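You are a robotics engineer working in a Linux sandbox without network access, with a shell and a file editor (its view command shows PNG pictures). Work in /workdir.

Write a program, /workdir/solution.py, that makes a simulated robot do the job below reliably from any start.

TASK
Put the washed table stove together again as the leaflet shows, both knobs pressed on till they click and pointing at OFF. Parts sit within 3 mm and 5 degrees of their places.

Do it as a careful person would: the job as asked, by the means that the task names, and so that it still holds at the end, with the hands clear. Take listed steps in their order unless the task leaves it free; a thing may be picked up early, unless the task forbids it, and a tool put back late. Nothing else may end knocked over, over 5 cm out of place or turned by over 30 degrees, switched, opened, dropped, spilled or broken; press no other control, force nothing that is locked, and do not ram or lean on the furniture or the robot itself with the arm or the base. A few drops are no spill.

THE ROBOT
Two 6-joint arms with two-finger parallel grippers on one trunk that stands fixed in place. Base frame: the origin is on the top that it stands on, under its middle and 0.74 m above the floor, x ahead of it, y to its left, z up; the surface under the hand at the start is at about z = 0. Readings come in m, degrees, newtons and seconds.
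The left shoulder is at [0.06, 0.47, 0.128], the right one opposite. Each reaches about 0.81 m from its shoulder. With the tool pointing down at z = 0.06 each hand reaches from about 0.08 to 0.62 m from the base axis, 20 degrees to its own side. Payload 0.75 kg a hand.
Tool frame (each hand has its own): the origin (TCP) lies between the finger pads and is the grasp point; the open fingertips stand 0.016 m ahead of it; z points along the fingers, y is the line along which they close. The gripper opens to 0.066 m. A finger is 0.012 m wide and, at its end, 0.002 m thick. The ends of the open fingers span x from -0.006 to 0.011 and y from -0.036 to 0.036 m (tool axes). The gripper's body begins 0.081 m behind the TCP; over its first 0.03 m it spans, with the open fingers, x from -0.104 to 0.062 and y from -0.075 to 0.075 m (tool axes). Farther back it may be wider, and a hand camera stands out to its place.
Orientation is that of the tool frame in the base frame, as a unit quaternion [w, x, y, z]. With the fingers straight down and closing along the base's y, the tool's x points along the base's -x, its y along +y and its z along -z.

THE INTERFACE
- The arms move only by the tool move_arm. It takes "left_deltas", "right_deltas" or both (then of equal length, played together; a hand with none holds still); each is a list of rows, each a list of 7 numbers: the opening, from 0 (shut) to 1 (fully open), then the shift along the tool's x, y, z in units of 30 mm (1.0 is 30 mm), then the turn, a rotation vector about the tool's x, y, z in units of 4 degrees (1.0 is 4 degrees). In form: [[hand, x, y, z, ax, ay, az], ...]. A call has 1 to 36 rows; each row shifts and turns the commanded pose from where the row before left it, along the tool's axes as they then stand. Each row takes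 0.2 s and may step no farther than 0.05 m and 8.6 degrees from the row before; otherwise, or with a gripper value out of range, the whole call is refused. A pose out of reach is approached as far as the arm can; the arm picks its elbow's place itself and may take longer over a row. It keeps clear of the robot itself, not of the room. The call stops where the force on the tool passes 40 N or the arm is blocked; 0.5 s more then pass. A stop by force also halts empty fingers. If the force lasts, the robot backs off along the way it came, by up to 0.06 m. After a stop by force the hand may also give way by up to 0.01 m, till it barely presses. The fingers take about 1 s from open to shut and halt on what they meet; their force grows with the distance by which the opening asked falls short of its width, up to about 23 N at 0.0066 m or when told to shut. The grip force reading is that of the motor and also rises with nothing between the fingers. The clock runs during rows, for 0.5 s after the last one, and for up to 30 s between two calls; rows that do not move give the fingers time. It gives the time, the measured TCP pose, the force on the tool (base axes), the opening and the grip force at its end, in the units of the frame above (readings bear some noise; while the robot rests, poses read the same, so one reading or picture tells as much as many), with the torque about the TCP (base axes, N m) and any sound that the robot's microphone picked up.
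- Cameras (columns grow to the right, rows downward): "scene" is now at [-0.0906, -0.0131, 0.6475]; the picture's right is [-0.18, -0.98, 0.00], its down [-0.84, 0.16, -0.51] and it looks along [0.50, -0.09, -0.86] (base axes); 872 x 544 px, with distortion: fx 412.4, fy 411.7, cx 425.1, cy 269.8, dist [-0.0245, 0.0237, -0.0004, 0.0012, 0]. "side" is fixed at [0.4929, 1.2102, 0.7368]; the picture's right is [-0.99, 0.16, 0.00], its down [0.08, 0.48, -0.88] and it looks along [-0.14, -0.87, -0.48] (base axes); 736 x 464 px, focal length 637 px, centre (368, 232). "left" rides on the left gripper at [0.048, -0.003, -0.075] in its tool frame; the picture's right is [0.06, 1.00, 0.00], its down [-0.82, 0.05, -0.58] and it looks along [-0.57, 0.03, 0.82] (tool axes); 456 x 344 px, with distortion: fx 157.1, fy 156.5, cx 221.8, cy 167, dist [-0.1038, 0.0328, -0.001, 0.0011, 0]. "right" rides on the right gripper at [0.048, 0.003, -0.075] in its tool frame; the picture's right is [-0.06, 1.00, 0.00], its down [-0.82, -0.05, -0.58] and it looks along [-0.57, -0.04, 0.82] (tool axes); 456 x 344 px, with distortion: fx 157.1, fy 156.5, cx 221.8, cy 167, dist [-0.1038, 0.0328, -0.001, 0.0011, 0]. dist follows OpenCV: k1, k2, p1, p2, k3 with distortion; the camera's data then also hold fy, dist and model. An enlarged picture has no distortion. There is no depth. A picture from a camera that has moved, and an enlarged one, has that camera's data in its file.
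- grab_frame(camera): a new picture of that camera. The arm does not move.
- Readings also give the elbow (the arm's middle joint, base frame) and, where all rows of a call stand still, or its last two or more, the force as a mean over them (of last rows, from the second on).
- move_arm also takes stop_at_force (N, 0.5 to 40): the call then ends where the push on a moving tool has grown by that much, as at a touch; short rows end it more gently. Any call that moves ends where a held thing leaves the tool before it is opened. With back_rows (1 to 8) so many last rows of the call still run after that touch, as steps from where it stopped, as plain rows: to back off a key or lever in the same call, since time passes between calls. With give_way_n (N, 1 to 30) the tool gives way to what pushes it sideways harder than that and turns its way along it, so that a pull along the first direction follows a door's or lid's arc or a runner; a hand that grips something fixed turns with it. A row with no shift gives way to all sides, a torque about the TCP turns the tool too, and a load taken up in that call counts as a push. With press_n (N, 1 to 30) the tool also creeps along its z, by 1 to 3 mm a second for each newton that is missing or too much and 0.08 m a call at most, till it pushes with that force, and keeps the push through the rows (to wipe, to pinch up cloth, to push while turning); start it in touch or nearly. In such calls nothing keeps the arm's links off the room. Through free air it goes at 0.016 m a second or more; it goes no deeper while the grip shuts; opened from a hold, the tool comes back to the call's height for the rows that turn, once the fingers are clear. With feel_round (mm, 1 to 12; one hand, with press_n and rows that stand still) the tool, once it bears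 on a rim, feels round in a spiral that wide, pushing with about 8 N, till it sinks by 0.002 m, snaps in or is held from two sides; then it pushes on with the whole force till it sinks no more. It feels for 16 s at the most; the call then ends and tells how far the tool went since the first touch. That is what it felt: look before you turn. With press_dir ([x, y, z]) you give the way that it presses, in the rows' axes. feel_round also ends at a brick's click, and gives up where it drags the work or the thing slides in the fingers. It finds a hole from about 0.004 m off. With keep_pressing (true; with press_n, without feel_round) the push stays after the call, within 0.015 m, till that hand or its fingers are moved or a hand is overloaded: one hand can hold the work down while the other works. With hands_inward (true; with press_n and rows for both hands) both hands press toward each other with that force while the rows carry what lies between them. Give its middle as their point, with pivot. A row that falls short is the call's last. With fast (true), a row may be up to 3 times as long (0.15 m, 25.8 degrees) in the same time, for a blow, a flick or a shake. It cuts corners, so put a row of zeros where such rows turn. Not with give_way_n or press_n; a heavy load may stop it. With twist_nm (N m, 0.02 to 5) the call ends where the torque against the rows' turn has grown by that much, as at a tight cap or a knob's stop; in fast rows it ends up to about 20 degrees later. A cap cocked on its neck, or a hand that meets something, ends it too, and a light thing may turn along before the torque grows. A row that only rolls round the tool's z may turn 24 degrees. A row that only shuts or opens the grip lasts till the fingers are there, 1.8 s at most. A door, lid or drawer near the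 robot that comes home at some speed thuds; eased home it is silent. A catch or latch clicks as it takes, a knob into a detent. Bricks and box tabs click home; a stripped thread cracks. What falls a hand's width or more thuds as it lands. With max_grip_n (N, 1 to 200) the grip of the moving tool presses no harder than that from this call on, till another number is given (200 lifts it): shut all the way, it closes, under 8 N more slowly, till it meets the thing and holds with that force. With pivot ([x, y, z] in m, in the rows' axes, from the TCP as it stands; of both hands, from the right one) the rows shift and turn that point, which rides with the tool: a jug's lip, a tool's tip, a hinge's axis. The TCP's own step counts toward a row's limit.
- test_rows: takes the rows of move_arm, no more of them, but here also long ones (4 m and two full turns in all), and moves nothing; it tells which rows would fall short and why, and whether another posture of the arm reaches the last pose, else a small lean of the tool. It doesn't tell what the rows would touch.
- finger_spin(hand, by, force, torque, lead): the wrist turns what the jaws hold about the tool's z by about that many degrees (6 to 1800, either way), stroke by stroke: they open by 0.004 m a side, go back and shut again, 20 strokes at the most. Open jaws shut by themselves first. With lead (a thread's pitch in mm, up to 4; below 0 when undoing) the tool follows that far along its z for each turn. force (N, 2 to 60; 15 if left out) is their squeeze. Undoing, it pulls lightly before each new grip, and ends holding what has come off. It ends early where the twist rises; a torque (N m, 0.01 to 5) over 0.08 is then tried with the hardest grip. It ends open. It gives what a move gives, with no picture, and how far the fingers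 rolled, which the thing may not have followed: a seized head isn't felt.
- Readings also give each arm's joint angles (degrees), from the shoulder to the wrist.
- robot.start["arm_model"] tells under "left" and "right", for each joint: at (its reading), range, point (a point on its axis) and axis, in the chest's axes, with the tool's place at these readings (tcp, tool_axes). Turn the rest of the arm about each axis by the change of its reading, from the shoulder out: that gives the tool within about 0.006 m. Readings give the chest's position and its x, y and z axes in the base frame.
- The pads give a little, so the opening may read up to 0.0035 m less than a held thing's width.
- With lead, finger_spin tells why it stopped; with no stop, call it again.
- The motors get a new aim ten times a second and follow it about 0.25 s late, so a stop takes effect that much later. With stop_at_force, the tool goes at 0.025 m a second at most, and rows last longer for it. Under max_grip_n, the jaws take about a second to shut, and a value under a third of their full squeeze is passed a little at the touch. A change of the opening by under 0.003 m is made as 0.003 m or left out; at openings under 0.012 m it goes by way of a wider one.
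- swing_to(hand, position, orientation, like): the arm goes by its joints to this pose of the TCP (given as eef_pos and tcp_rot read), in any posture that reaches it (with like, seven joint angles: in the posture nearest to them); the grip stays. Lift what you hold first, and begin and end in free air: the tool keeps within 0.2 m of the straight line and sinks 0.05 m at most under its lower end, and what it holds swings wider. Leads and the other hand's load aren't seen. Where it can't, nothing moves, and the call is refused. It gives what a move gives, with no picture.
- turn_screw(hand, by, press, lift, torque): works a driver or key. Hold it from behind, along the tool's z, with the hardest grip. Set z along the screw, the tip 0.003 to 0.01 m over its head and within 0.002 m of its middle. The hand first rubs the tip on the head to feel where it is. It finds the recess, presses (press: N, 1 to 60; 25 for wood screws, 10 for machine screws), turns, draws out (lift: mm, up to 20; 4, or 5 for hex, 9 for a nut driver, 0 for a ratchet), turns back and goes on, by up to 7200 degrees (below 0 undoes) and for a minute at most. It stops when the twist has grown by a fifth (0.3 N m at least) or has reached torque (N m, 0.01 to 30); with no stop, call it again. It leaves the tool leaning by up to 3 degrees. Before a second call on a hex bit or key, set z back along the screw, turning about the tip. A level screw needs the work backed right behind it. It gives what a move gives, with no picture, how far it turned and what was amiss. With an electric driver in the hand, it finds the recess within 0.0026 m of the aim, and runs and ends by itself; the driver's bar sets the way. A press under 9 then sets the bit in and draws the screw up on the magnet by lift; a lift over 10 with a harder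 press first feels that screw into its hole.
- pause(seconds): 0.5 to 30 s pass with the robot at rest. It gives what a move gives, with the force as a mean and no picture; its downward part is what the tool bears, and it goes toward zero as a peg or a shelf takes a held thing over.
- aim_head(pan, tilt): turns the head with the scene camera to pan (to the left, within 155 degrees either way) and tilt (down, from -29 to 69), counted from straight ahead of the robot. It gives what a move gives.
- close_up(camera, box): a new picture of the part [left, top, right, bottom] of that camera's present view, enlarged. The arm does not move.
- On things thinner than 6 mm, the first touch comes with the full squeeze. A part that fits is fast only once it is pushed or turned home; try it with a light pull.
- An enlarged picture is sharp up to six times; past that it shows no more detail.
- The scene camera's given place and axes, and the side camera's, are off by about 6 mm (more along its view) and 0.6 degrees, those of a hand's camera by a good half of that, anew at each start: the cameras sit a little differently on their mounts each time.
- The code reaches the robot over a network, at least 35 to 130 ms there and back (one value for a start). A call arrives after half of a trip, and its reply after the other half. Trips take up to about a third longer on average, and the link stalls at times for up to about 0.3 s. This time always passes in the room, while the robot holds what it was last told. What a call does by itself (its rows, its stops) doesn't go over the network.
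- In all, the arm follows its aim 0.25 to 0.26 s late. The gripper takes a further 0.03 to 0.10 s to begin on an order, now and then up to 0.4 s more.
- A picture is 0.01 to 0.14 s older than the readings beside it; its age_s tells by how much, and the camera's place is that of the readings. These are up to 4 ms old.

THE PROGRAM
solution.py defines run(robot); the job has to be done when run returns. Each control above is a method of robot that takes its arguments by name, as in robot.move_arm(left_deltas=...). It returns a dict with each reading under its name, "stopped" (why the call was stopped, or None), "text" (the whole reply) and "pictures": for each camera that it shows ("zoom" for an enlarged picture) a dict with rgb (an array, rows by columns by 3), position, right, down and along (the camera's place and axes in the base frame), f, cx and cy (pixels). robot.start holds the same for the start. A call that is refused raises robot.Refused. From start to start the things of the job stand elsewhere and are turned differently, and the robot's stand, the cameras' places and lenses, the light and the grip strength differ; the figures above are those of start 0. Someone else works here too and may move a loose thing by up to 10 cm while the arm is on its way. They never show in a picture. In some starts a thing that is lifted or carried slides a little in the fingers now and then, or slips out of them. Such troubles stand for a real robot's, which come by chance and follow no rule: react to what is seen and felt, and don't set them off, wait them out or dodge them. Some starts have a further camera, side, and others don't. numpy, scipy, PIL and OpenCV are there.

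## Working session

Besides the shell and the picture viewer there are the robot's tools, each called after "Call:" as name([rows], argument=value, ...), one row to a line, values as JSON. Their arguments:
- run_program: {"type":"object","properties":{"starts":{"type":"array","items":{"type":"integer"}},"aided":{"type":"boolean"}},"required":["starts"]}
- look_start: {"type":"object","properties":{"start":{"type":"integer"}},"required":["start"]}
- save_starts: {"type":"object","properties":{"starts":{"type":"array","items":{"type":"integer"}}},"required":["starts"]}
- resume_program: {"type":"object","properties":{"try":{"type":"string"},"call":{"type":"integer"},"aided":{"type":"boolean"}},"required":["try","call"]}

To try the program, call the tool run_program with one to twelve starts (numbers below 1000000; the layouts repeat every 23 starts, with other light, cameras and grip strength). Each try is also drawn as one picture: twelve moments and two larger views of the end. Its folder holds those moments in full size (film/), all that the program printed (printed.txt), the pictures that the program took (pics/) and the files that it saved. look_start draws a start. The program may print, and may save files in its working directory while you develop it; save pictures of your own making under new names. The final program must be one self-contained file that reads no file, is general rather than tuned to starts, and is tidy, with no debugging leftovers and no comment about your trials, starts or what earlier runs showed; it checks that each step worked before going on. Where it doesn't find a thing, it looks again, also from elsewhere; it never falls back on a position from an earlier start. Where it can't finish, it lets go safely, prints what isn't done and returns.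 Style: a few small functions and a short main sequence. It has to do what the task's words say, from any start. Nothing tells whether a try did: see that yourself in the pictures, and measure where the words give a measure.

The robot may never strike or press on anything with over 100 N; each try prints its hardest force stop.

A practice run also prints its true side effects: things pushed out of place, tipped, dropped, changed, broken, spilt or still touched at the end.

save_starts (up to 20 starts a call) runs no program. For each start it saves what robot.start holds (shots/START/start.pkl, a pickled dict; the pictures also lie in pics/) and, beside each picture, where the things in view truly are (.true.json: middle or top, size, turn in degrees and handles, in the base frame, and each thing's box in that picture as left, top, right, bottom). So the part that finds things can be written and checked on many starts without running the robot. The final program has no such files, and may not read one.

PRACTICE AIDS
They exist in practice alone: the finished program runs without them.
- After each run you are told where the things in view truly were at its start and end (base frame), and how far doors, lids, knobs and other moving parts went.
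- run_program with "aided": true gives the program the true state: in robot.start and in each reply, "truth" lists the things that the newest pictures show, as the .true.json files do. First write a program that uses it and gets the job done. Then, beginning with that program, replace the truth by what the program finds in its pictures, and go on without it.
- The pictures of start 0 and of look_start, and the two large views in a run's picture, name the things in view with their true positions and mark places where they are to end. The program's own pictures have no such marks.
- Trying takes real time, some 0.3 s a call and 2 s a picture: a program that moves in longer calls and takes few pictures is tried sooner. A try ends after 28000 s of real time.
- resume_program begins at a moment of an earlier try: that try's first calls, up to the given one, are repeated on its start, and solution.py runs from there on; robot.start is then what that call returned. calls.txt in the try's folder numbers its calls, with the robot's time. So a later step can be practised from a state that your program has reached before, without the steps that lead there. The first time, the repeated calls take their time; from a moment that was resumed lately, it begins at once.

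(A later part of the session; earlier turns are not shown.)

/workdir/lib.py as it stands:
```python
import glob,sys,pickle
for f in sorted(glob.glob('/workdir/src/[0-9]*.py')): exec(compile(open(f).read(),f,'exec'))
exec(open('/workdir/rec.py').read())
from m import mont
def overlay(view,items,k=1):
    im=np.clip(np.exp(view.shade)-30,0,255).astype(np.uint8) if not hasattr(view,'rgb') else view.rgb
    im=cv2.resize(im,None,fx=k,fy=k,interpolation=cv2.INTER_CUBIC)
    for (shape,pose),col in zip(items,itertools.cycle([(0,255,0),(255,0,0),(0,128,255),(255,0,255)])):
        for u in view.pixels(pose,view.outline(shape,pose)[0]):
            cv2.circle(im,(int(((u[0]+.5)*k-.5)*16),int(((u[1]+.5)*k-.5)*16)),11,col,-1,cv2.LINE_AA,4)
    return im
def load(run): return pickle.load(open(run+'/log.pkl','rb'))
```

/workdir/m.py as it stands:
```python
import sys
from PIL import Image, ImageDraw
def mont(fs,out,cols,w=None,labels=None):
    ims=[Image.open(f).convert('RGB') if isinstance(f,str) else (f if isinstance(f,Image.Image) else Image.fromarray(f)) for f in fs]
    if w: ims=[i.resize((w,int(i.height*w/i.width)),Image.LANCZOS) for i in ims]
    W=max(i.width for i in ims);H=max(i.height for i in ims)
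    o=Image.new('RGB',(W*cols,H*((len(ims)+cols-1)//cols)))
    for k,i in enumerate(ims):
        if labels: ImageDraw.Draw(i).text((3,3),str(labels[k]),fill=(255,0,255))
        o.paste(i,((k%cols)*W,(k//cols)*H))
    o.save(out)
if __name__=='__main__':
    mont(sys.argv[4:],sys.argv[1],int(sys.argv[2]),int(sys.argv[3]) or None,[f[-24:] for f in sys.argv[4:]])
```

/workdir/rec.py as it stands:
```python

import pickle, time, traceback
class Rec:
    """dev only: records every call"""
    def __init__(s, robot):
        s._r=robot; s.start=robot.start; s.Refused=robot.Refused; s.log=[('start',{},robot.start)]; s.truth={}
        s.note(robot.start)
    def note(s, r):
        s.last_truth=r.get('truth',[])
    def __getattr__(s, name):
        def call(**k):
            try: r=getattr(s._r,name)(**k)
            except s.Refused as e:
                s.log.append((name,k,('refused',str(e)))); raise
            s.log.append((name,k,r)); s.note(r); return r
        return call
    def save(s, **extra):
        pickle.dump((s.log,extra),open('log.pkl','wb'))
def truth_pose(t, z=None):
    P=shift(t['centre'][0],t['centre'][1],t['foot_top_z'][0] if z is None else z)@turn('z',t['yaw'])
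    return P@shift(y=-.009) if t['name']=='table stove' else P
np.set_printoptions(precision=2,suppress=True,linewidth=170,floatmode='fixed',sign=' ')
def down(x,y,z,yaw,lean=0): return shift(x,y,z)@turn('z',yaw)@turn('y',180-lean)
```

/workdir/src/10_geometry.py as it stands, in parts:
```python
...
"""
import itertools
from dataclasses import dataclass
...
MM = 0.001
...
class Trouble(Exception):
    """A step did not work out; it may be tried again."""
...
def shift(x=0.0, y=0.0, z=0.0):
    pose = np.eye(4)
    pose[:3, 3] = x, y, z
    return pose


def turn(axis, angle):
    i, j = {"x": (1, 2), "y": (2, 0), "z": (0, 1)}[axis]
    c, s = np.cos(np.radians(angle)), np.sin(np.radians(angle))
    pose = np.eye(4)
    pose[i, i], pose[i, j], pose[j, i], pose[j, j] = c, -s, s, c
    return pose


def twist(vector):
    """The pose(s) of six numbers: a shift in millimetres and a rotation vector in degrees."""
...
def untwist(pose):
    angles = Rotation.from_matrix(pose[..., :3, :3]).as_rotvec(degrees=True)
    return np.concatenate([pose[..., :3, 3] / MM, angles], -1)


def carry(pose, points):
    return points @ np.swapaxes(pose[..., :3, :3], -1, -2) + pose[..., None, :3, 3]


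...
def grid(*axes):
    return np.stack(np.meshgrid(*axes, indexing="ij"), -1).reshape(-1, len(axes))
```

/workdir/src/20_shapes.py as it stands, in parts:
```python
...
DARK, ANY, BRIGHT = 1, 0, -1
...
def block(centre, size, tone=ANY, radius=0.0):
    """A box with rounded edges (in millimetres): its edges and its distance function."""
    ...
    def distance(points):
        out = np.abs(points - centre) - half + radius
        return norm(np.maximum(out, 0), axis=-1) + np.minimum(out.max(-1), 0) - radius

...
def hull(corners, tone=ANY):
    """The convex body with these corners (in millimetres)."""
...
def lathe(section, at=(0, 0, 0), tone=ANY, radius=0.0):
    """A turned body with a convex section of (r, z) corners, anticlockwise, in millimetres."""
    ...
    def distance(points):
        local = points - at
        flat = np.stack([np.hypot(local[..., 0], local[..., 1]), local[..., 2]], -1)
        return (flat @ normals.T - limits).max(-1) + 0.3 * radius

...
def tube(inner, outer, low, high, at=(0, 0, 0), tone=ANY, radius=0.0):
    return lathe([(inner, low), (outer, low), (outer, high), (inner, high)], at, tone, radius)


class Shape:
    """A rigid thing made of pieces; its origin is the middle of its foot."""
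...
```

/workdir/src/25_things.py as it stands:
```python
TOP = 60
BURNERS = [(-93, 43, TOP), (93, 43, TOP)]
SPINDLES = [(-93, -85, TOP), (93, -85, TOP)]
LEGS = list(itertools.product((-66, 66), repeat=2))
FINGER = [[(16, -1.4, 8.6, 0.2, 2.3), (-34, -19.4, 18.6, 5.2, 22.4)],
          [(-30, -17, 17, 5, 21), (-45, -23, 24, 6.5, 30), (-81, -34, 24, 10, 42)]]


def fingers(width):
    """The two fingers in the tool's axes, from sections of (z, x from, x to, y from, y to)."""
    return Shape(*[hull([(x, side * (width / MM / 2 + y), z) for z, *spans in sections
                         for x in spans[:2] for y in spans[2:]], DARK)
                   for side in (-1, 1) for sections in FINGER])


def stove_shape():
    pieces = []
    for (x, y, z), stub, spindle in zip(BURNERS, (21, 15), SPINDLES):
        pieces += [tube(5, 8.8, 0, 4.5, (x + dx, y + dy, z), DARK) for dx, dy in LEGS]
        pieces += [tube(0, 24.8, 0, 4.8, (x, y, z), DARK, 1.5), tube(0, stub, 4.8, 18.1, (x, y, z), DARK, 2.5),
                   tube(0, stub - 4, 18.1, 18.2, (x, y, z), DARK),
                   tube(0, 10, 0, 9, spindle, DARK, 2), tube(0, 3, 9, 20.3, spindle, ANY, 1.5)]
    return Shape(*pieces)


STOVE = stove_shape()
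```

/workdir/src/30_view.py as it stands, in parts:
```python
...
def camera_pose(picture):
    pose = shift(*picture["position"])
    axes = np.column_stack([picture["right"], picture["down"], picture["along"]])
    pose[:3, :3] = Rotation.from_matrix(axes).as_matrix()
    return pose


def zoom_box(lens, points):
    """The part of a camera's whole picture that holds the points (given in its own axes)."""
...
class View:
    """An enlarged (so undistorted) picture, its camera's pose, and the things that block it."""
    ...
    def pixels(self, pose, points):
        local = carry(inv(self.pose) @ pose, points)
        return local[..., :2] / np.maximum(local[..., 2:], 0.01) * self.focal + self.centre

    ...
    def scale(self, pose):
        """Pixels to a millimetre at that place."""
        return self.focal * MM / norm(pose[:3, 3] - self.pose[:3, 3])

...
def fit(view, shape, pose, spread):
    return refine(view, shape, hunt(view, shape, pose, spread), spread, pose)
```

View /workdir/v/a.png

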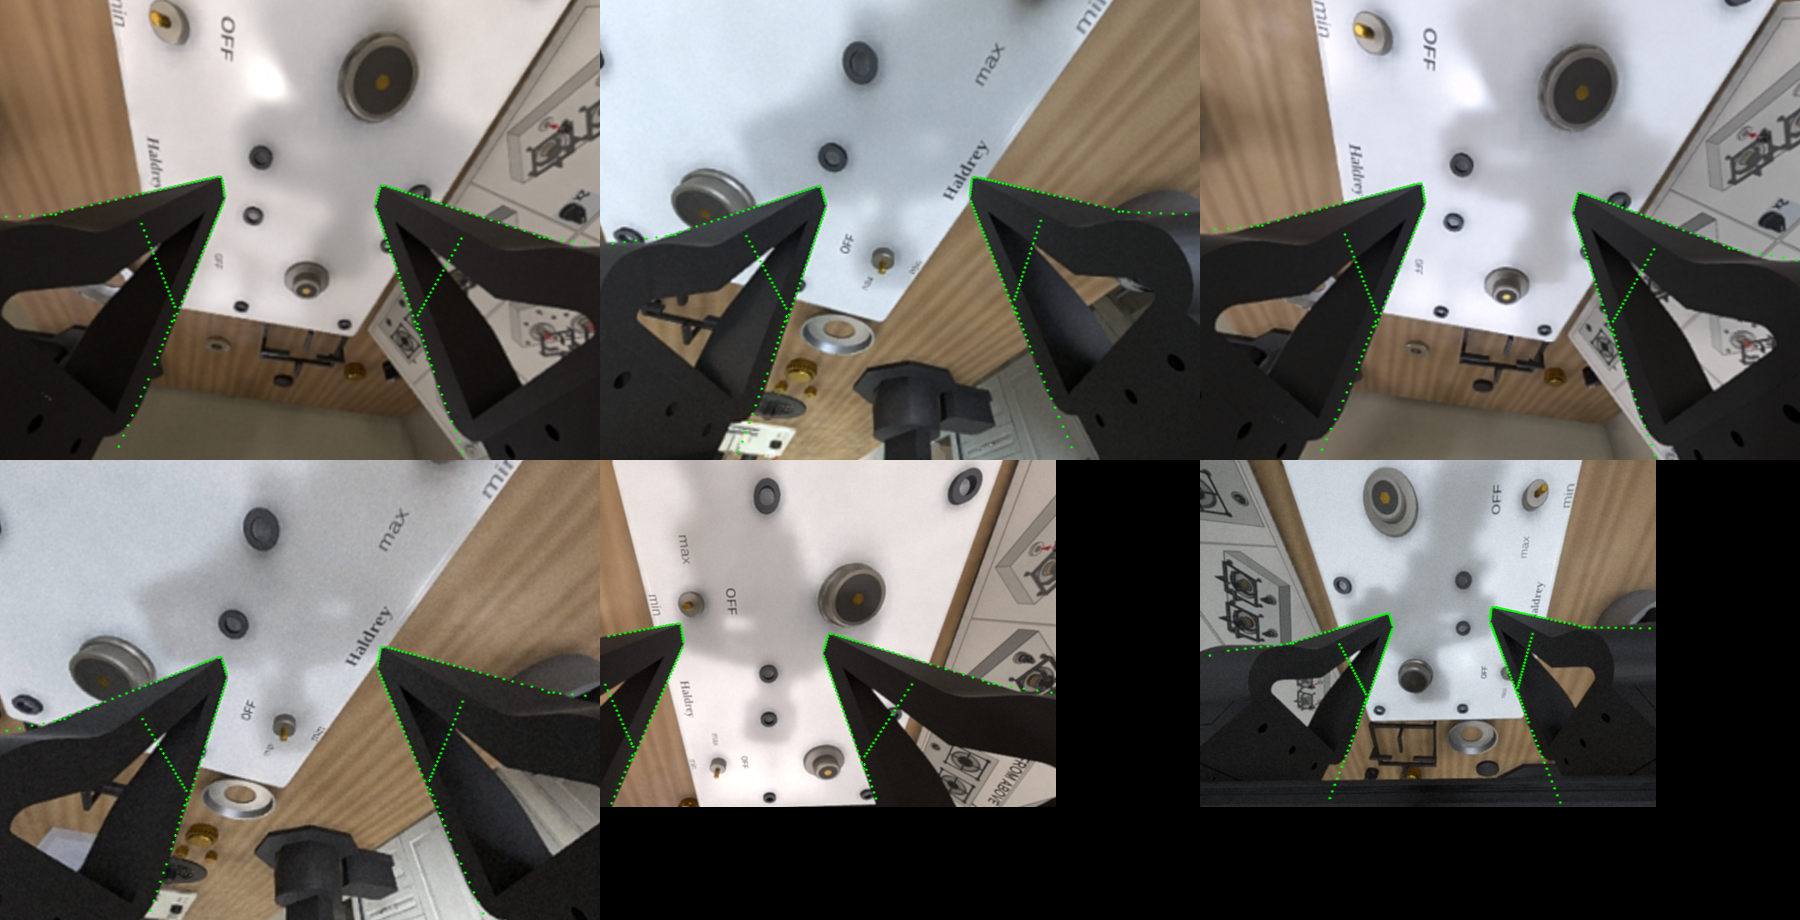

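```bash
cd /workdir; python3 - <<'E'
s=open('src/25_things.py').read()
s=s.replace("[[(16, -1.4, 8.6, 0.2, 2.3), (-34, -19.4, 18.6, 5.2, 22.4)],","[[(16, -1.85, 8.15, 0.2, 2.3), (-34, -19.5, 18.5, 5.2, 22.4)],")
s=s[:s.index("STOVE = stove_shape()")]+'''def stand_shape():
    pieces = [tube(0, 3.8, 0, 16, (x, y, 0), DARK, 1) for x, y in LEGS]
    for axis, side in itertools.product((1, -1), repeat=2):
        for out, z, size in ((66, 19.6, (6.8, 139, 7.6)), (66, 32, (6.8, 6.8, 18)), (46, 44.3, (47, 6.8, 6.8))):
            pieces.append(block((*(side * out, 0)[::axis], z), (*size[:2][::axis], size[2]), DARK, 1))
    return Shape(*pieces)


def crown_shape(r):
    boss = [(0, 17.3), (r - 7.7, 17.3), (r - 7.7, 21), (r - 8.7, 22), (0, 22)]
    return Shape(tube(0, r - 2.6, 0, 8), tube(0, r, 8, 17.3), lathe(boss))


def cap_shape(r):
    return Shape(lathe([(0, 0), (r, 0), (r, 7.6), (r / 2, 9.4), (0, 10)], tone=DARK, radius=1))


STOVE = stove_shape()
BODY = Shape(block((0, 0, 34), (380, 260, 52), BRIGHT, 8))
LEAFLET = Shape(hull([(x, y, z) for x in (-185, 185) for y, z in ((-70, 0), (70, 0), (70, 266))], BRIGHT))
DISH = Shape(tube(25.2, 48.8, 0, 3), lathe([(48.8, 3), (48.8, 0.01), (49.5, 0), (56, 14), (52.5, 14)]))
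BEZEL = Shape(lathe([(10.55, 0), (23, 0), (23, 8), (10.55, 8.5)]))
KNOB = Shape(tube(0, 17.5, 0, 12.5, tone=DARK, radius=0.5), block((0, 0, 20), (11, 34.5, 15), DARK, 2.5),
             block((0, 9.2, 27.6), (3.2, 13.4, 0.3), BRIGHT))


# ---------------------------------------------------------------- parts and their grasps

@dataclass(eq=False)
class Grasp:
    """The tool's pose in a part's axes, the part's width there, and how much the planner dislikes it."""
    tool: np.ndarray
    width: float
    opening: float
    cost: float


def pinches(tips, width, spare, yaws=(0,), leans=(0, 15, 28, 38, -15, -28), at=(0, 0), roll=0):
    """Grasps with the fingertips at that height (in millimetres), leaning about the closing line."""
    grasps = []
    for yaw, lean in itertools.product(yaws, leans):
        z = tips + 4 * np.cos(np.radians(lean)) + 5 * abs(np.sin(np.radians(lean)))
        tool = (shift(*np.multiply((*at, z), MM)) @ turn("z", yaw) @ turn("x", roll)
                @ turn("y", 180 - lean) @ shift(x=-3.2 * MM, z=-12 * MM))
        grasps.append(Grasp(tool, width * MM, min((width + spare) * MM, OPEN), (lean / 25) ** 2))
    return grasps


@dataclass(eq=False)
class Kind:
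    """A sort of part. It looks alike after so many turns; it slides by lead onto its seats, down to height."""
    name: str
    shape: Shape
    turns: int
    grasps: list
    spots: list
    height: float
    lead: float

    def seats(self):
        return [shift(x * MM, y * MM, (z + self.height) * MM) for x, y, z in self.spots]


OPEN, ROUND = 0.066, 24
RIM = [grasp for side in (1, -1) for grasp in pinches(4.5, 3, 11, leans=(0,), at=(0, 52 * side), roll=-22 * side)]
KINDS = [
    Kind("drip dish", DISH, ROUND, RIM, BURNERS, 0, 18),
    Kind("large burner crown", crown_shape(28.5), ROUND, pinches(9, 56, 20), BURNERS[:1], 5, 13),
    Kind("small burner crown", crown_shape(21.5), ROUND, pinches(9, 42, 20), BURNERS[1:], 5, 13),
    Kind("large flame cap", cap_shape(30), ROUND, pinches(2, 60, 20), BURNERS[:1], 22, 10),
    Kind("small flame cap", cap_shape(23), ROUND, pinches(2, 46, 20), BURNERS[1:], 22, 10),
    Kind("pan stand", stand_shape(), 4, pinches(36, 7, 20, (0, 180), (0, 15, 28), (29, 0)), BURNERS, 0, 5),
    Kind("knob bezel", BEZEL, ROUND, pinches(2, 46, 20), SPINDLES, 0, 21),
    Kind("stove knob", KNOB, 1, pinches(14, 11, 20, (90, 270)) + pinches(14, 34.5, 20, (0, 180)), SPINDLES, 9, 12),
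]


@dataclass(eq=False)
class Part:
    kind: Kind
    pose: np.ndarray
    seat: np.ndarray = None


'''
open('src/25_things.py','w').write(s)
E
cat > src/40_arm.py <<'E'
# ---------------------------------------------------------------- arms

UPPER_ARM, FOREARM, HAND = (0.06, 0.0, 0.3), 0.3, 0.1997
JOINT_LOW = np.array([-170, -95, 32, -100, 12, -170])
JOINT_HIGH = np.array([170, 66, 165, 100, 120, 170])


def balls(*axes, radius):
    centres = grid(*map(np.atleast_1d, axes))
    return np.column_stack([centres, np.full(len(centres), radius)]) * MM


UPPER_BALLS = balls(-60, 0, np.linspace(-240, 0, 9), radius=28)
FOREARM_BALLS = balls(0, 0, np.linspace(-300, 0, 10), radius=38)
HAND_BALLS = np.vstack([balls(np.linspace(-92, 50, 7), np.linspace(-63, 63, 6), [-93, -113], radius=16),
                        balls(-90, 0, -122, radius=38), balls(0, 0, [-140, -170, -200], radius=42)])


class Arm:
    """One arm: its kinematics as calibrated against the stove, its moves and its camera."""

    def __init__(self, robot, side):
        self.robot, self.side = robot, side
        self.shoulder = np.array([0.06, 0.47 if side == "left" else -0.47, 0.128])
        self.lens = robot.start["pictures"][side]
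        self.offsets, self.origin, self.sightings = np.zeros(6), np.eye(4), []
        self.bias, self.way, self.opening = np.zeros(6), np.zeros(6), OPEN
        self.load = self.hold = None
        self.read(robot.start)
        self.command = self.joints
        self.mount = inv(self.forward(self.joints)) @ camera_pose(self.lens)

    def links(self, q):
        """The frames of the elbow, the wrist and the tool."""
        elbow = shift(*self.shoulder) @ turn("z", q[0]) @ turn("y", q[1]) @ shift(*UPPER_ARM)
        wrist = elbow @ turn("y", q[2]) @ shift(z=FOREARM) @ turn("z", q[3])
        return elbow, wrist, wrist @ turn("y", q[4]) @ turn("z", q[5]) @ shift(z=HAND)

    def forward(self, q):
        return self.links(q)[2]

    def inverse(self, tool):
        wrist = tool[:3, 3] - HAND * tool[:3, 2] - self.shoulder
        upper, span = norm(UPPER_ARM), norm(wrist)
        bend = np.arccos(np.clip((span ** 2 - upper ** 2 - FOREARM ** 2) / (2 * upper * FOREARM), -1, 1))
        lift = np.arctan2(FOREARM * np.sin(bend), upper + FOREARM * np.cos(bend))
        crank = np.arctan2(UPPER_ARM[0], UPPER_ARM[2])
        q = np.degrees([np.arctan2(wrist[1], wrist[0]),
                        np.arctan2(norm(wrist[:2]), wrist[2]) - lift - crank, bend + crank])
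        m = (turn("z", q[0]) @ turn("y", q[1] + q[2])).T[:3, :3] @ tool[:3, :3]
        return np.r_[q, np.degrees([np.arctan2(m[1, 2], m[0, 2]), np.arccos(np.clip(m[2, 2], -1, 1)),
                                    np.arctan2(m[2, 1], -m[2, 0])])]

    def tool_at(self, q):
        return self.origin @ self.forward(q + self.offsets)

    def joints_for(self, tool):
        return self.inverse(inv(self.origin) @ tool) - self.offsets

    @property
    def tool(self):
        return self.tool_at(self.joints)

    def read(self, reply):
        tool = shift(*reply[self.side + "_eef_pos"])
        tool[:3, :3] = Rotation.from_quat(np.roll(reply[self.side + "_tcp_rot"], -1)).as_matrix()
        self.joints, self.width, self.reply = self.inverse(tool), reply[self.side + "_grip_width"], reply

    def rows(self, commands):
        poses = [self.forward(q) for q in (self.command, *commands)]
        steps = [untwist(inv(a) @ b) / [30, 30, 30, 4, 4, 4] for a, b in zip(poses, poses[1:])]
        return [[self.opening / OPEN, *map(float, step)] for step in steps]

    def send(self, commands, **options):
        for first in range(0, len(commands), 36):
            batch = commands[first:first + 36]
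            self.read(self.robot.move_arm(**{self.side + "_deltas": self.rows(batch)}, **options))
            self.command = batch[-1]
            behind = norm(self.forward(self.command)[:3, 3] - self.forward(self.joints)[:3, 3])
            if self.reply["stopped"] or behind > 0.06:
                self.command, self.way = self.joints, np.zeros(6)
                raise Trouble(f"the {self.side} arm was held up ({self.reply['stopped']})")

    def aim(self, q):
        """The command that brings the joints to q: it leads by their sag and, the way they go, their friction."""
        reach = norm(self.forward(q)[:2, 3] - self.shoulder[:2])
        sag = np.array([0, -1.8 * reach, -0.55, 0, 0.1, 0])
        return q + sag + self.bias + self.way * [0.1, 1.45 * reach, 0.22, 0.08, 0.17, 0.08]

    def follow(self, path, free=True):
        """Go along a path of joint angles; after a move through free air, learn what the aim lacked."""
        commands, last = [], self.joints
        for q in path:
            before, self.way = self.way, np.where(np.abs(q - last) > 0.06, np.sign(q - last), self.way)
            if not commands and np.any(before != self.way):
                commands.append(self.aim(last))
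            commands.append(self.aim(q))
            last = q
        self.send(commands + [commands[-1]] * 2)
        if free:
            self.bias = np.clip(self.bias + last - self.joints, -2.5, 2.5)

    def sweep(self, start, end):
        """Joint angles evenly spaced from start to end."""
        poses = np.array([self.forward(q) for q in np.linspace(start, end, 5)])
        moves = untwist(inv(poses[:-1]) @ poses[1:])
        count = 4 * max(norm(moves[:, :3], axis=1).max() / 32, norm(moves[:, 3:], axis=1).max() / 6.5)
        return list(np.linspace(start, end, int(count) + 2)[1:])

    def line(self, start, goal, step=10):
        """Joint angles that take the tool straight from the start pose to the goal, step millimetres apart."""
        move = untwist(inv(start) @ goal)
        count = int(max(norm(move[:3]) / step, norm(move[3:]) / 4)) + 1
        return [self.joints_for(start @ twist(move * k / count)) for k in range(1, count + 1)]

    def glide(self, goal, step=10, free=True):
        path = self.line(self.tool, goal, step)
        if np.any(path < JOINT_LOW - 8) or np.any(path > JOINT_HIGH + 6):
            raise Trouble(f"the {self.side} arm cannot go there")
        self.follow(path, free)

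    def settle(self, goal, within, tries=4):
        """Come down to the goal in shrinking steps until the tool is within so many millimetres of its vertical."""
        for height in np.linspace(1.2 * tries, 0, tries) * MM:
            self.glide(shift(z=height) @ goal)
            if height < 0.7 * tries * MM and norm((self.tool - goal)[:2, 3]) < within * MM:
                break

    def anchor(self):
        """Make the robot's command a known one again, in free air."""
        self.bias, self.way = np.zeros(6), np.zeros(6)
        self.command = self.aim(self.joints)
        tool = self.forward(self.command)
        quaternion = np.roll(Rotation.from_matrix(tool[:3, :3]).as_quat(), 1)
        self.read(self.robot.swing_to(hand=self.side, position=tool[:3, 3].tolist(), orientation=quaternion.tolist()))

    def grip(self, opening, **options):
        self.opening = float(np.clip(opening, 0, OPEN))
        self.send([self.command] * 3, **options)

    def look(self, points, screens=()):
        """An enlarged picture of the points from the hand's camera."""
        box = zoom_box(self.lens, carry(inv(self.tool @ self.mount), points))
        picture = self.robot.close_up(camera=self.side, box=box)["pictures"]["zoom"]
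        return View(picture, self.tool @ self.mount, [(fingers(self.width), self.tool), *screens])

    def find_fingers(self):
        """Learn how the camera sits on the hand from the outline of the open fingers."""
        view = self.look(carry(self.tool, grid([-0.02, 0.02], [-0.045, 0.045], [-0.02, 0.025])))
        view.screens = []
        match = fit(view, fingers(self.width), self.tool, (5, 4, 6, 0.4, 0.4, 0.4))
        if match.share < 0.4:
            raise Trouble(f"the {self.side} camera does not show its fingers")
        self.mount = inv(match.pose) @ view.pose

    def calibrate(self, camera):
        """Take in the camera's true pose and fit the joints' offsets and the place of the arm's base."""
        self.sightings.append((self.joints, camera @ inv(self.mount)))
        doubt = np.r_[1.5, 0.5, 0.7, 2.5, 1.5, 1.5, 8, 8, 1, 0.1, 0.1, 0.6]

        def misses(x):
            self.offsets, self.origin = x[:6], twist(x[6:])
            errors = untwist(np.array([inv(seen) @ self.tool_at(q) for q, seen in self.sightings]))
            return np.r_[(errors / [0.4, 0.4, 0.4, 0.15, 0.15, 0.15]).ravel(), x / doubt]

        misses(least_squares(misses, np.zeros(12), x_scale=doubt, loss="soft_l1", f_scale=2).x)


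E
cat > src/50_bench.py <<'E'
# ---------------------------------------------------------------- the bench and the way through it

ROOMY = 25 * MM
ARM_BASE = Shape(tube(0, 112, 0, 10), tube(0, 75, 0, 80), tube(0, 50, 80, 150))
POLE = Shape(tube(0, 45, 0, 70), hull([(x - z / 6, y, z) for x in (-22, 22) for y in (-22, 22) for z in (0, 600)]))
CORNER = Shape(block((100, 700, 300), (200, 1400, 600)), block((-600, -100, 300), (1200, 200, 600)),
               block((-600, 0, 330), (1200, 100, 60)))


def down(x, y, z, yaw, lean=0):
    """The tool pointing down at a place, its fingers leaning toward the direction yaw."""
    return shift(x, y, z) @ turn("z", yaw) @ turn("y", 180 - lean)


def raised(pose, height):
    return shift(z=height * MM) @ pose


def backed(tool, distance):
    return tool @ shift(z=-distance * MM)


class Bench:
    """What is known of the table, and moves of the arms that keep clear of it all."""

    def __init__(self, robot):
        self.robot, self.arms = robot, [Arm(robot, side) for side in ("left", "right")]
        self.fixtures = [(POLE, np.eye(4))] + [(ARM_BASE, shift(*arm.shoulder[:2])) for arm in self.arms]
        self.stove, self.parts = None, []

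    def obstacles(self, skip):
        """Shapes with their poses and the margins that their uncertain places call for."""
        found = [(shape, pose, 5 * MM) for shape, pose in self.fixtures]
        if self.stove is not None:
            found.append((BODY, self.stove, -2 * MM))
            found.append((STOVE, self.stove, -2 * MM))
        return found + [(part.kind.shape, part.pose, (5 if part.seat is None else -2) * MM)
                        for part in self.parts if part is not skip]

    def clearance(self, arm, postures, opening, skip=None, load=None):
        """The least room round the arm in each posture; load holds points that ride with the tool."""
        tips = fingers(round(opening, 3)).edges[::9, :3]
        if load is not None:
            tips = np.vstack([tips, load])
        groups = UPPER_BALLS, FOREARM_BALLS, np.vstack([HAND_BALLS, np.pad(tips, ((0, 0), (0, 1)))])
        frames = arm.origin @ np.array([arm.links(q + arm.offsets) for q in postures])
        upper, forearm, hand = (carry(frames[:, k], group[:, :3]) for k, group in enumerate(groups))
        own = norm(hand[:, :, None] - upper[:, None], axis=-1) - groups[2][:, 3:] - UPPER_BALLS[:, 3]
        points = np.concatenate([upper[:, 2:], forearm, hand], 1)
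        radii = np.vstack(groups)[2:, 3]
        room = points[..., 2] + 5 * MM
        for shape, pose, margin in self.obstacles(skip):
            room = np.minimum(room, shape.distance(carry(inv(pose), points), 0.075) - margin)
        return np.minimum((room - radii).min(1), own.min((1, 2)))

    def costs(self, arm, tools, opening, skip=None, load=None):
        """How awkward each row of tool poses is for the arm; infinite where it cannot take them."""
        postures = np.array([[arm.joints_for(tool) for tool in row] for row in tools])
        fits = ((postures > JOINT_LOW) & (postures < JOINT_HIGH)).all((1, 2))
        costs = np.full(len(tools), np.inf)
        if fits.any():
            q = postures[fits]
            room = np.reshape(self.clearance(arm, q.reshape(-1, 6), opening, skip, load), q.shape[:2])
            tight = np.clip(1 - room / ROOMY, 0, 1) ** 2 * 3 + np.where(room > 0, 0, np.inf)
            strain = (np.maximum(60 - q[..., 2], 0) / 20) ** 2 + (q[..., 3] / 40) ** 2 + (q[..., 5] / 150) ** 2
            costs[fits] = (tight + strain).mean(1)
        return costs

    def route(self, arm, goal):
        """The shortest free path to the goal's joint angles, directly or by way of raised postures."""
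        load = None if arm.load is None else carry(arm.hold, arm.load.kind.shape.edges[::7, :3])
        opening, ends = max(arm.width, arm.opening), (arm.joints, goal)
        places = np.array([arm.tool_at(q)[:3, 3] for q in ends])
        slack = self.clearance(arm, ends, opening, arm.load, load) - MM

        @functools.cache
        def is_free(start, end):
            postures = np.linspace(start, end, 2 * len(arm.sweep(start, end)) + 1)
            away = norm(np.array([arm.tool_at(q)[:3, 3] for q in postures])[:, None] - places, axis=2)
            needed = np.minimum((slack + 0.1 * away).min(1), 15 * MM)
            return np.all(self.clearance(arm, postures, opening, arm.load, load) > needed)

        def stops(near, far):
            poses = [down(arm.shoulder[0] + r, arm.shoulder[1], z, 0, lean)
                     for r, lean in ((0.26, 0), (0.36, 0), (0.46, 0), (0.56, 20)) for z in (0.17, 0.24)]
            return [near] + [arm.inverse(pose) + (near + share * (far - near)) * [1, 0, 0, 0, 0, 1]
                             for pose in poses for share in (0, 0.4)]

        routes = [(ends[0], a, b, goal) for a in stops(*ends) for b in stops(*ends[::-1])]
        for route in sorted(routes, key=lambda route: norm(np.diff(route, axis=0) * [1, 1, 1, .5, .5, .2], axis=1).sum()):
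            legs = [(tuple(a), tuple(b)) for a, b in zip(route, route[1:]) if a is not b]
            if all(is_free(*leg) for leg in legs):
                return [q for leg in legs for q in arm.sweep(*leg)]
        raise Trouble(f"the {arm.side} arm has no free way")

    def travel(self, arm, tool):
        arm.bias = np.zeros(6)
        arm.follow(self.route(arm, arm.joints_for(tool)))

    def park(self, arm):
        self.travel(arm, down(0.3, arm.shoulder[1] * 0.88, 0.3, 0))


E
python3 - <<'E'
s=open('/workdir/src/10_geometry.py').read()
s=s.replace("import itertools","import functools\nimport itertools")
open('/workdir/src/10_geometry.py','w').write(s)
s=open('/workdir/src/25_things.py').read()
s=s.replace("def fingers(width):","@functools.cache\ndef fingers(width):")
open('/workdir/src/25_things.py','w').write(s)
E
python3 - <<'E'
from lib import *
import json
ims=[]
for i in (0,5,17):
    class R: start=pickle.load(open(f'shots/{i}/start.pkl','rb'))
    b=Bench(R)
    for c in('side','scene'):
        p=R.start['pictures'][c];w=View(p,camera_pose(p));im=cv2.resize(p['rgb'],None,fx=1.5,fy=1.5)
        for a in b.arms:
            for F,G in zip(a.links(a.joints),(UPPER_BALLS,FOREARM_BALLS,HAND_BALLS)):
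                for u,g in zip(w.pixels(F,G[:,:3]),G):
                    cv2.circle(im,tuple((u*1.5).astype(int)),int(g[3]/MM*1.5*w.scale(F@shift(*g[:3]))),(0,255,0),1)
        for sh,P in b.fixtures:
            for u in w.pixels(P,sh.edges[:,:3]): cv2.circle(im,tuple((u*1.5).astype(int)),1,(255,0,0),-1)
        for t in json.load(open(f'shots/{i}/pics/000_scene.true.json')):
            if t['name']=='leaflet': print(t);sh=LEAFLET
            elif t['name']=='table stove': sh=BODY
            else: continue
            for u in w.pixels(truth_pose(t),sh.edges[:,:3]): cv2.circle(im,tuple((u*1.5).astype(int)),1,(255,0,255),-1)
        ims.append(im)
mont([ims[k] for k in(0,2,4,5)],'v/a.png',2,w=1000)
E
```

```text
Traceback (most recent call last):
  File "<stdin>", line 16, in <module>
TypeError: string indices must be integers, not 'str'
```

View /workdir/v/a.png

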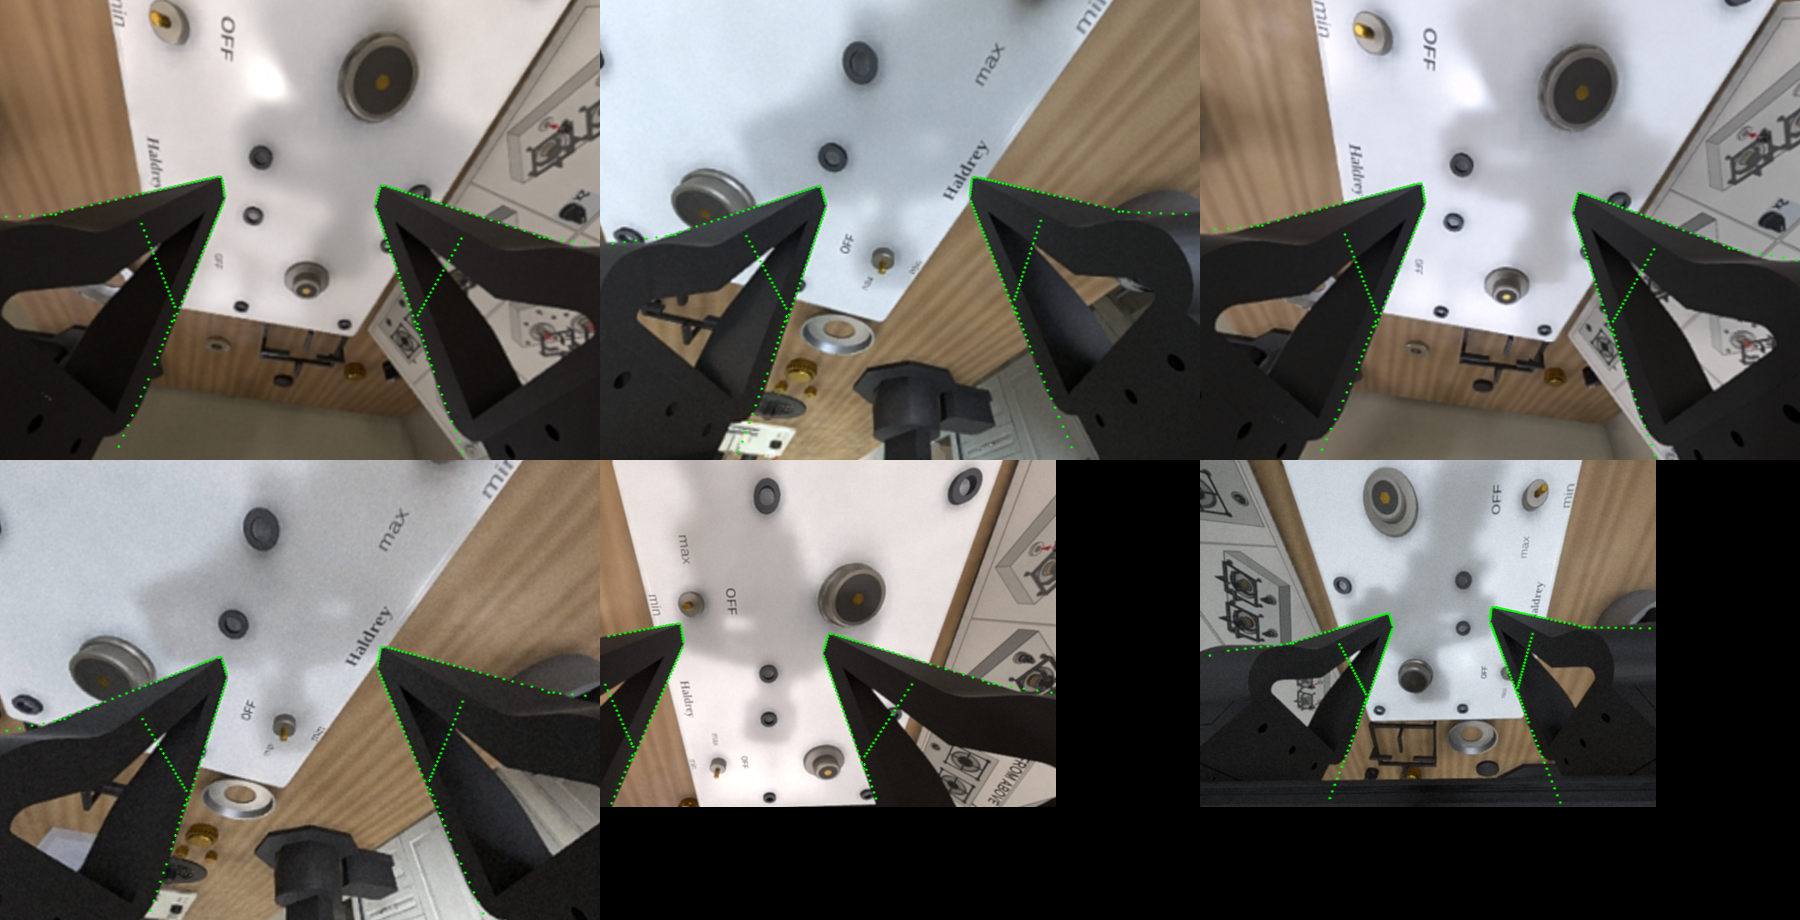

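```bash
cd /workdir; ls; wc -l src/*; cat build.sh; cat src/10_geometry.py src/20_shapes.py
```

```text
V.pkl
V2.pkl
__pycache__
a1.py
a10.py
a11.py
a2.py
a3.py
a4.py
a5.py
a6.py
a7.py
a8.py
a9.py
ba.py
ba2.py
build.sh
kin.py
lib.py
m.py
pics
rec.py
runs
shots
solution.py
src
start0
t1.py
t2.py
t3.py
v
vis0.py
   83 src/10_geometry.py
  114 src/20_shapes.py
  110 src/25_things.py
  148 src/30_view.py
  168 src/40_arm.py
  103 src/50_bench.py
  726 total
#!/bin/bash
# build.sh [test main]  -> solution.py
cd /workdir; cat src/[0-9]*.py "$@" > solution.py; python3 -m py_compile solution.py
"""Put the washed table stove together in the order of its leaflet.

The head camera finds the stove and the parts by their outlines. Each hand learns its true pose
from the stove's sockets, then measures every part before the grasp, in the fingers and on its seat.
Lengths are in metres, angles in degrees; poses are 4 x 4 matrices.
"""
import functools
import itertools
from dataclasses import dataclass

import cv2
import numpy as np
from numpy.linalg import inv, norm
from scipy.optimize import least_squares
from scipy.spatial import ConvexHull
from scipy.spatial.transform import Rotation

MM = 0.001
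UP = np.array([0.0, 0.0, 1.0])


class Trouble(Exception):
    """A step did not work out; it may be tried again."""


# ---------------------------------------------------------------- poses

def shift(x=0.0, y=0.0, z=0.0):
    pose = np.eye(4)
    pose[:3, 3] = x, y, z
    return pose


def turn(axis, angle):
    i, j = {"x": (1, 2), "y": (2, 0), "z": (0, 1)}[axis]
    c, s = np.cos(np.radians(angle)), np.sin(np.radians(angle))
    pose = np.eye(4)
    pose[i, i], pose[i, j], pose[j, i], pose[j, j] = c, -s, s, c
    return pose


def twist(vector):
    """The pose(s) of six numbers: a shift in millimetres and a rotation vector in degrees."""
    vector = np.asarray(vector, float)
    pose = np.zeros(vector.shape[:-1] + (4, 4))
    pose[..., :3, :3] = Rotation.from_rotvec(vector[..., 3:], degrees=True).as_matrix()
    pose[..., :3, 3], pose[..., 3, 3] = vector[..., :3] * MM, 1
    return pose


def untwist(pose):
    angles = Rotation.from_matrix(pose[..., :3, :3]).as_rotvec(degrees=True)
    return np.concatenate([pose[..., :3, 3] / MM, angles], -1)


def carry(pose, points):
    return points @ np.swapaxes(pose[..., :3, :3], -1, -2) + pose[..., None, :3, 3]


def unit(vectors):
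    return vectors / (norm(vectors, axis=-1, keepdims=True) + 1e-12)


def heading(pose):
    return np.degrees(np.arctan2(pose[1, 0], pose[0, 0]))


def tilt(pose):
    return np.degrees(np.arccos(np.clip(pose[2, 2], -1, 1)))


def level(pose, z):
    return shift(pose[0, 3], pose[1, 3], z) @ turn("z", heading(pose))


def wrap(angle, period=360):
    return (angle + period / 2) % period - period / 2


def grid(*axes):
    return np.stack(np.meshgrid(*axes, indexing="ij"), -1).reshape(-1, len(axes))


# ---------------------------------------------------------------- shapes

DARK, ANY, BRIGHT = 1, 0, -1


def edge_rows(points, along, face_a, face_b, radius, tone):
    """Samples of an edge between two faces that is rounded by radius, one row each."""
    vectors = np.broadcast_arrays(points, along, face_a, face_b)
    return np.column_stack([*vectors, np.tile([radius, tone], (len(points), 1))])


def straight_edges(centre, half, radius, tone, axes):
    rows, eye = [], np.eye(3)
    for k, a, b in itertools.product(axes, (-1, 1), (-1, 1)):
        count = int(np.ceil(2 * half[k] / (3 * MM)))
        steps = (np.arange(count) + 0.5) / max(count, 1) * 2 - 1
        face_a, face_b = a * eye[k - 1], b * eye[k - 2]
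        points = centre + (face_a + face_b) * (half - radius) + np.outer(steps, eye[k] * half)
        rows.append(edge_rows(points, eye[k], face_a, face_b, radius, tone))
    return np.vstack(rows)


def block(centre, size, tone=ANY, radius=0.0):
    """A box with rounded edges (in millimetres): its edges and its distance function."""
    centre, half, radius = np.multiply(centre, MM), np.multiply(size, MM / 2), radius * MM

    def distance(points):
        out = np.abs(points - centre) - half + radius
        return norm(np.maximum(out, 0), axis=-1) + np.minimum(out.max(-1), 0) - radius

    return straight_edges(centre, half, radius, tone, [k for k in range(3) if size[k] > 2]), distance


def hull(corners, tone=ANY):
    """The convex body with these corners (in millimetres)."""
    solid, rows = ConvexHull(np.multiply(corners, MM)), []
    normals, limits = solid.equations[:, :3], solid.equations[:, 3]
    for (face, corner), other in np.ndenumerate(solid.neighbors):
        if face < other and normals[face] @ normals[other] < 0.999:
            a, b = solid.points[np.delete(solid.simplices[face], corner)]
            points = np.linspace(a, b, int(norm(b - a) / (2 * MM)) + 3)[1:-1]
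            rows.append(edge_rows(points, unit(b - a), normals[face], normals[other], 0, tone))
    return np.vstack(rows), lambda points: (points @ normals.T + limits).max(-1)


def lathe(section, at=(0, 0, 0), tone=ANY, radius=0.0):
    """A turned body with a convex section of (r, z) corners, anticlockwise, in millimetres."""
    section, at, radius = np.multiply(section, MM), np.multiply(at, MM), radius * MM
    sides = np.roll(section, -1, 0) - section
    normals = unit(sides[:, ::-1] * [1, -1])
    rows = []
    for corner, side, a, b in zip(section, sides, np.roll(normals, 1, 0), normals):
        if corner[0] > 0:
            core = corner - radius * (a + b) / (1 + a @ b)
            angles = np.linspace(0, 2 * np.pi, int(20 + corner[0] / MM * 1.2), endpoint=False)
            out = np.column_stack([np.cos(angles), np.sin(angles), 0 * angles])
            rows.append(edge_rows(at + out * core[0] + UP * core[1], np.cross(UP, out),
                                  out * a[0] + UP * a[1], out * b[0] + UP * b[1], radius, tone))
        if b[0] > 0.999 and side[1] > 5 * MM:
            half = np.array([corner[0], corner[0], side[1] / 2 - radius])
            rows.append(straight_edges(at + UP * (corner[1] + side[1] / 2), half, corner[0], tone, [2]))
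    walls = (section[:, 0] > 0) | (sides[:, 0] != 0)
    normals, limits = normals[walls], (normals * section).sum(1)[walls]

    def distance(points):
        local = points - at
        flat = np.stack([np.hypot(local[..., 0], local[..., 1]), local[..., 2]], -1)
        return (flat @ normals.T - limits).max(-1) + 0.3 * radius

    return np.vstack(rows), distance


def tube(inner, outer, low, high, at=(0, 0, 0), tone=ANY, radius=0.0):
    return lathe([(inner, low), (outer, low), (outer, high), (inner, high)], at, tone, radius)


class Shape:
    """A rigid thing made of pieces; its origin is the middle of its foot."""

    def __init__(self, *pieces):
        self.edges = np.vstack([edges for edges, _ in pieces])
        self.solids = [distance for _, distance in pieces]
        self.reach = (norm(self.edges[:, :2], axis=1) + self.edges[:, 12]).max()
        self.low = (self.edges[:, :3] - self.edges[:, 12:13]).min(0)
        self.high = (self.edges[:, :3] + self.edges[:, 12:13]).max(0)

    def distance(self, points, far):
        """How far the points are from it; far stands for any greater distance."""
        near = ((points > self.low - far) & (points < self.high + far)).all(-1)
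        distances = np.full(near.shape, far)
        if near.any():
            distances[near] = np.min([solid(points[near]) for solid in self.solids], axis=0)
        return np.minimum(distances, far)

    def hides(self, points, eye, margin=-0.25 * MM):
        """Which of the points it hides from the eye."""
        steps = np.r_[0.7, 1.5:12:1.5, 12:min(norm(eye - points, axis=1).max(initial=0) / MM, 300):2.5] * MM
        rays = points[:, None] + steps[:, None] * unit(eye - points)[:, None]
        return (self.distance(rays, 2 * MM)[:, 3 * (margin > 0):] < margin).any(1)

    def outline(self, eye):
        """The edges seen from the eye: points, directions along and out of them, and tones."""
        core, along, a, b, radius, tone = np.split(self.edges, [3, 6, 9, 12, 13], axis=1)
        sight = eye - core
        front_a, front_b = (a * sight).sum(1) > 0, (b * sight).sum(1) > 0
        out = unit(np.cross(along, sight))
        out *= np.where((out * (a + b)).sum(1, keepdims=True) > 0, 1, -1)
        crease = front_a & front_b & (radius[:, 0] == 0) & (tone[:, 0] == ANY)
        seen = np.flatnonzero((front_a != front_b) | crease)
        points = core + out * radius
        seen = seen[~self.hides(points[seen], eye)]
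        return points[seen], along[seen], out[seen], tone[seen, 0]
```

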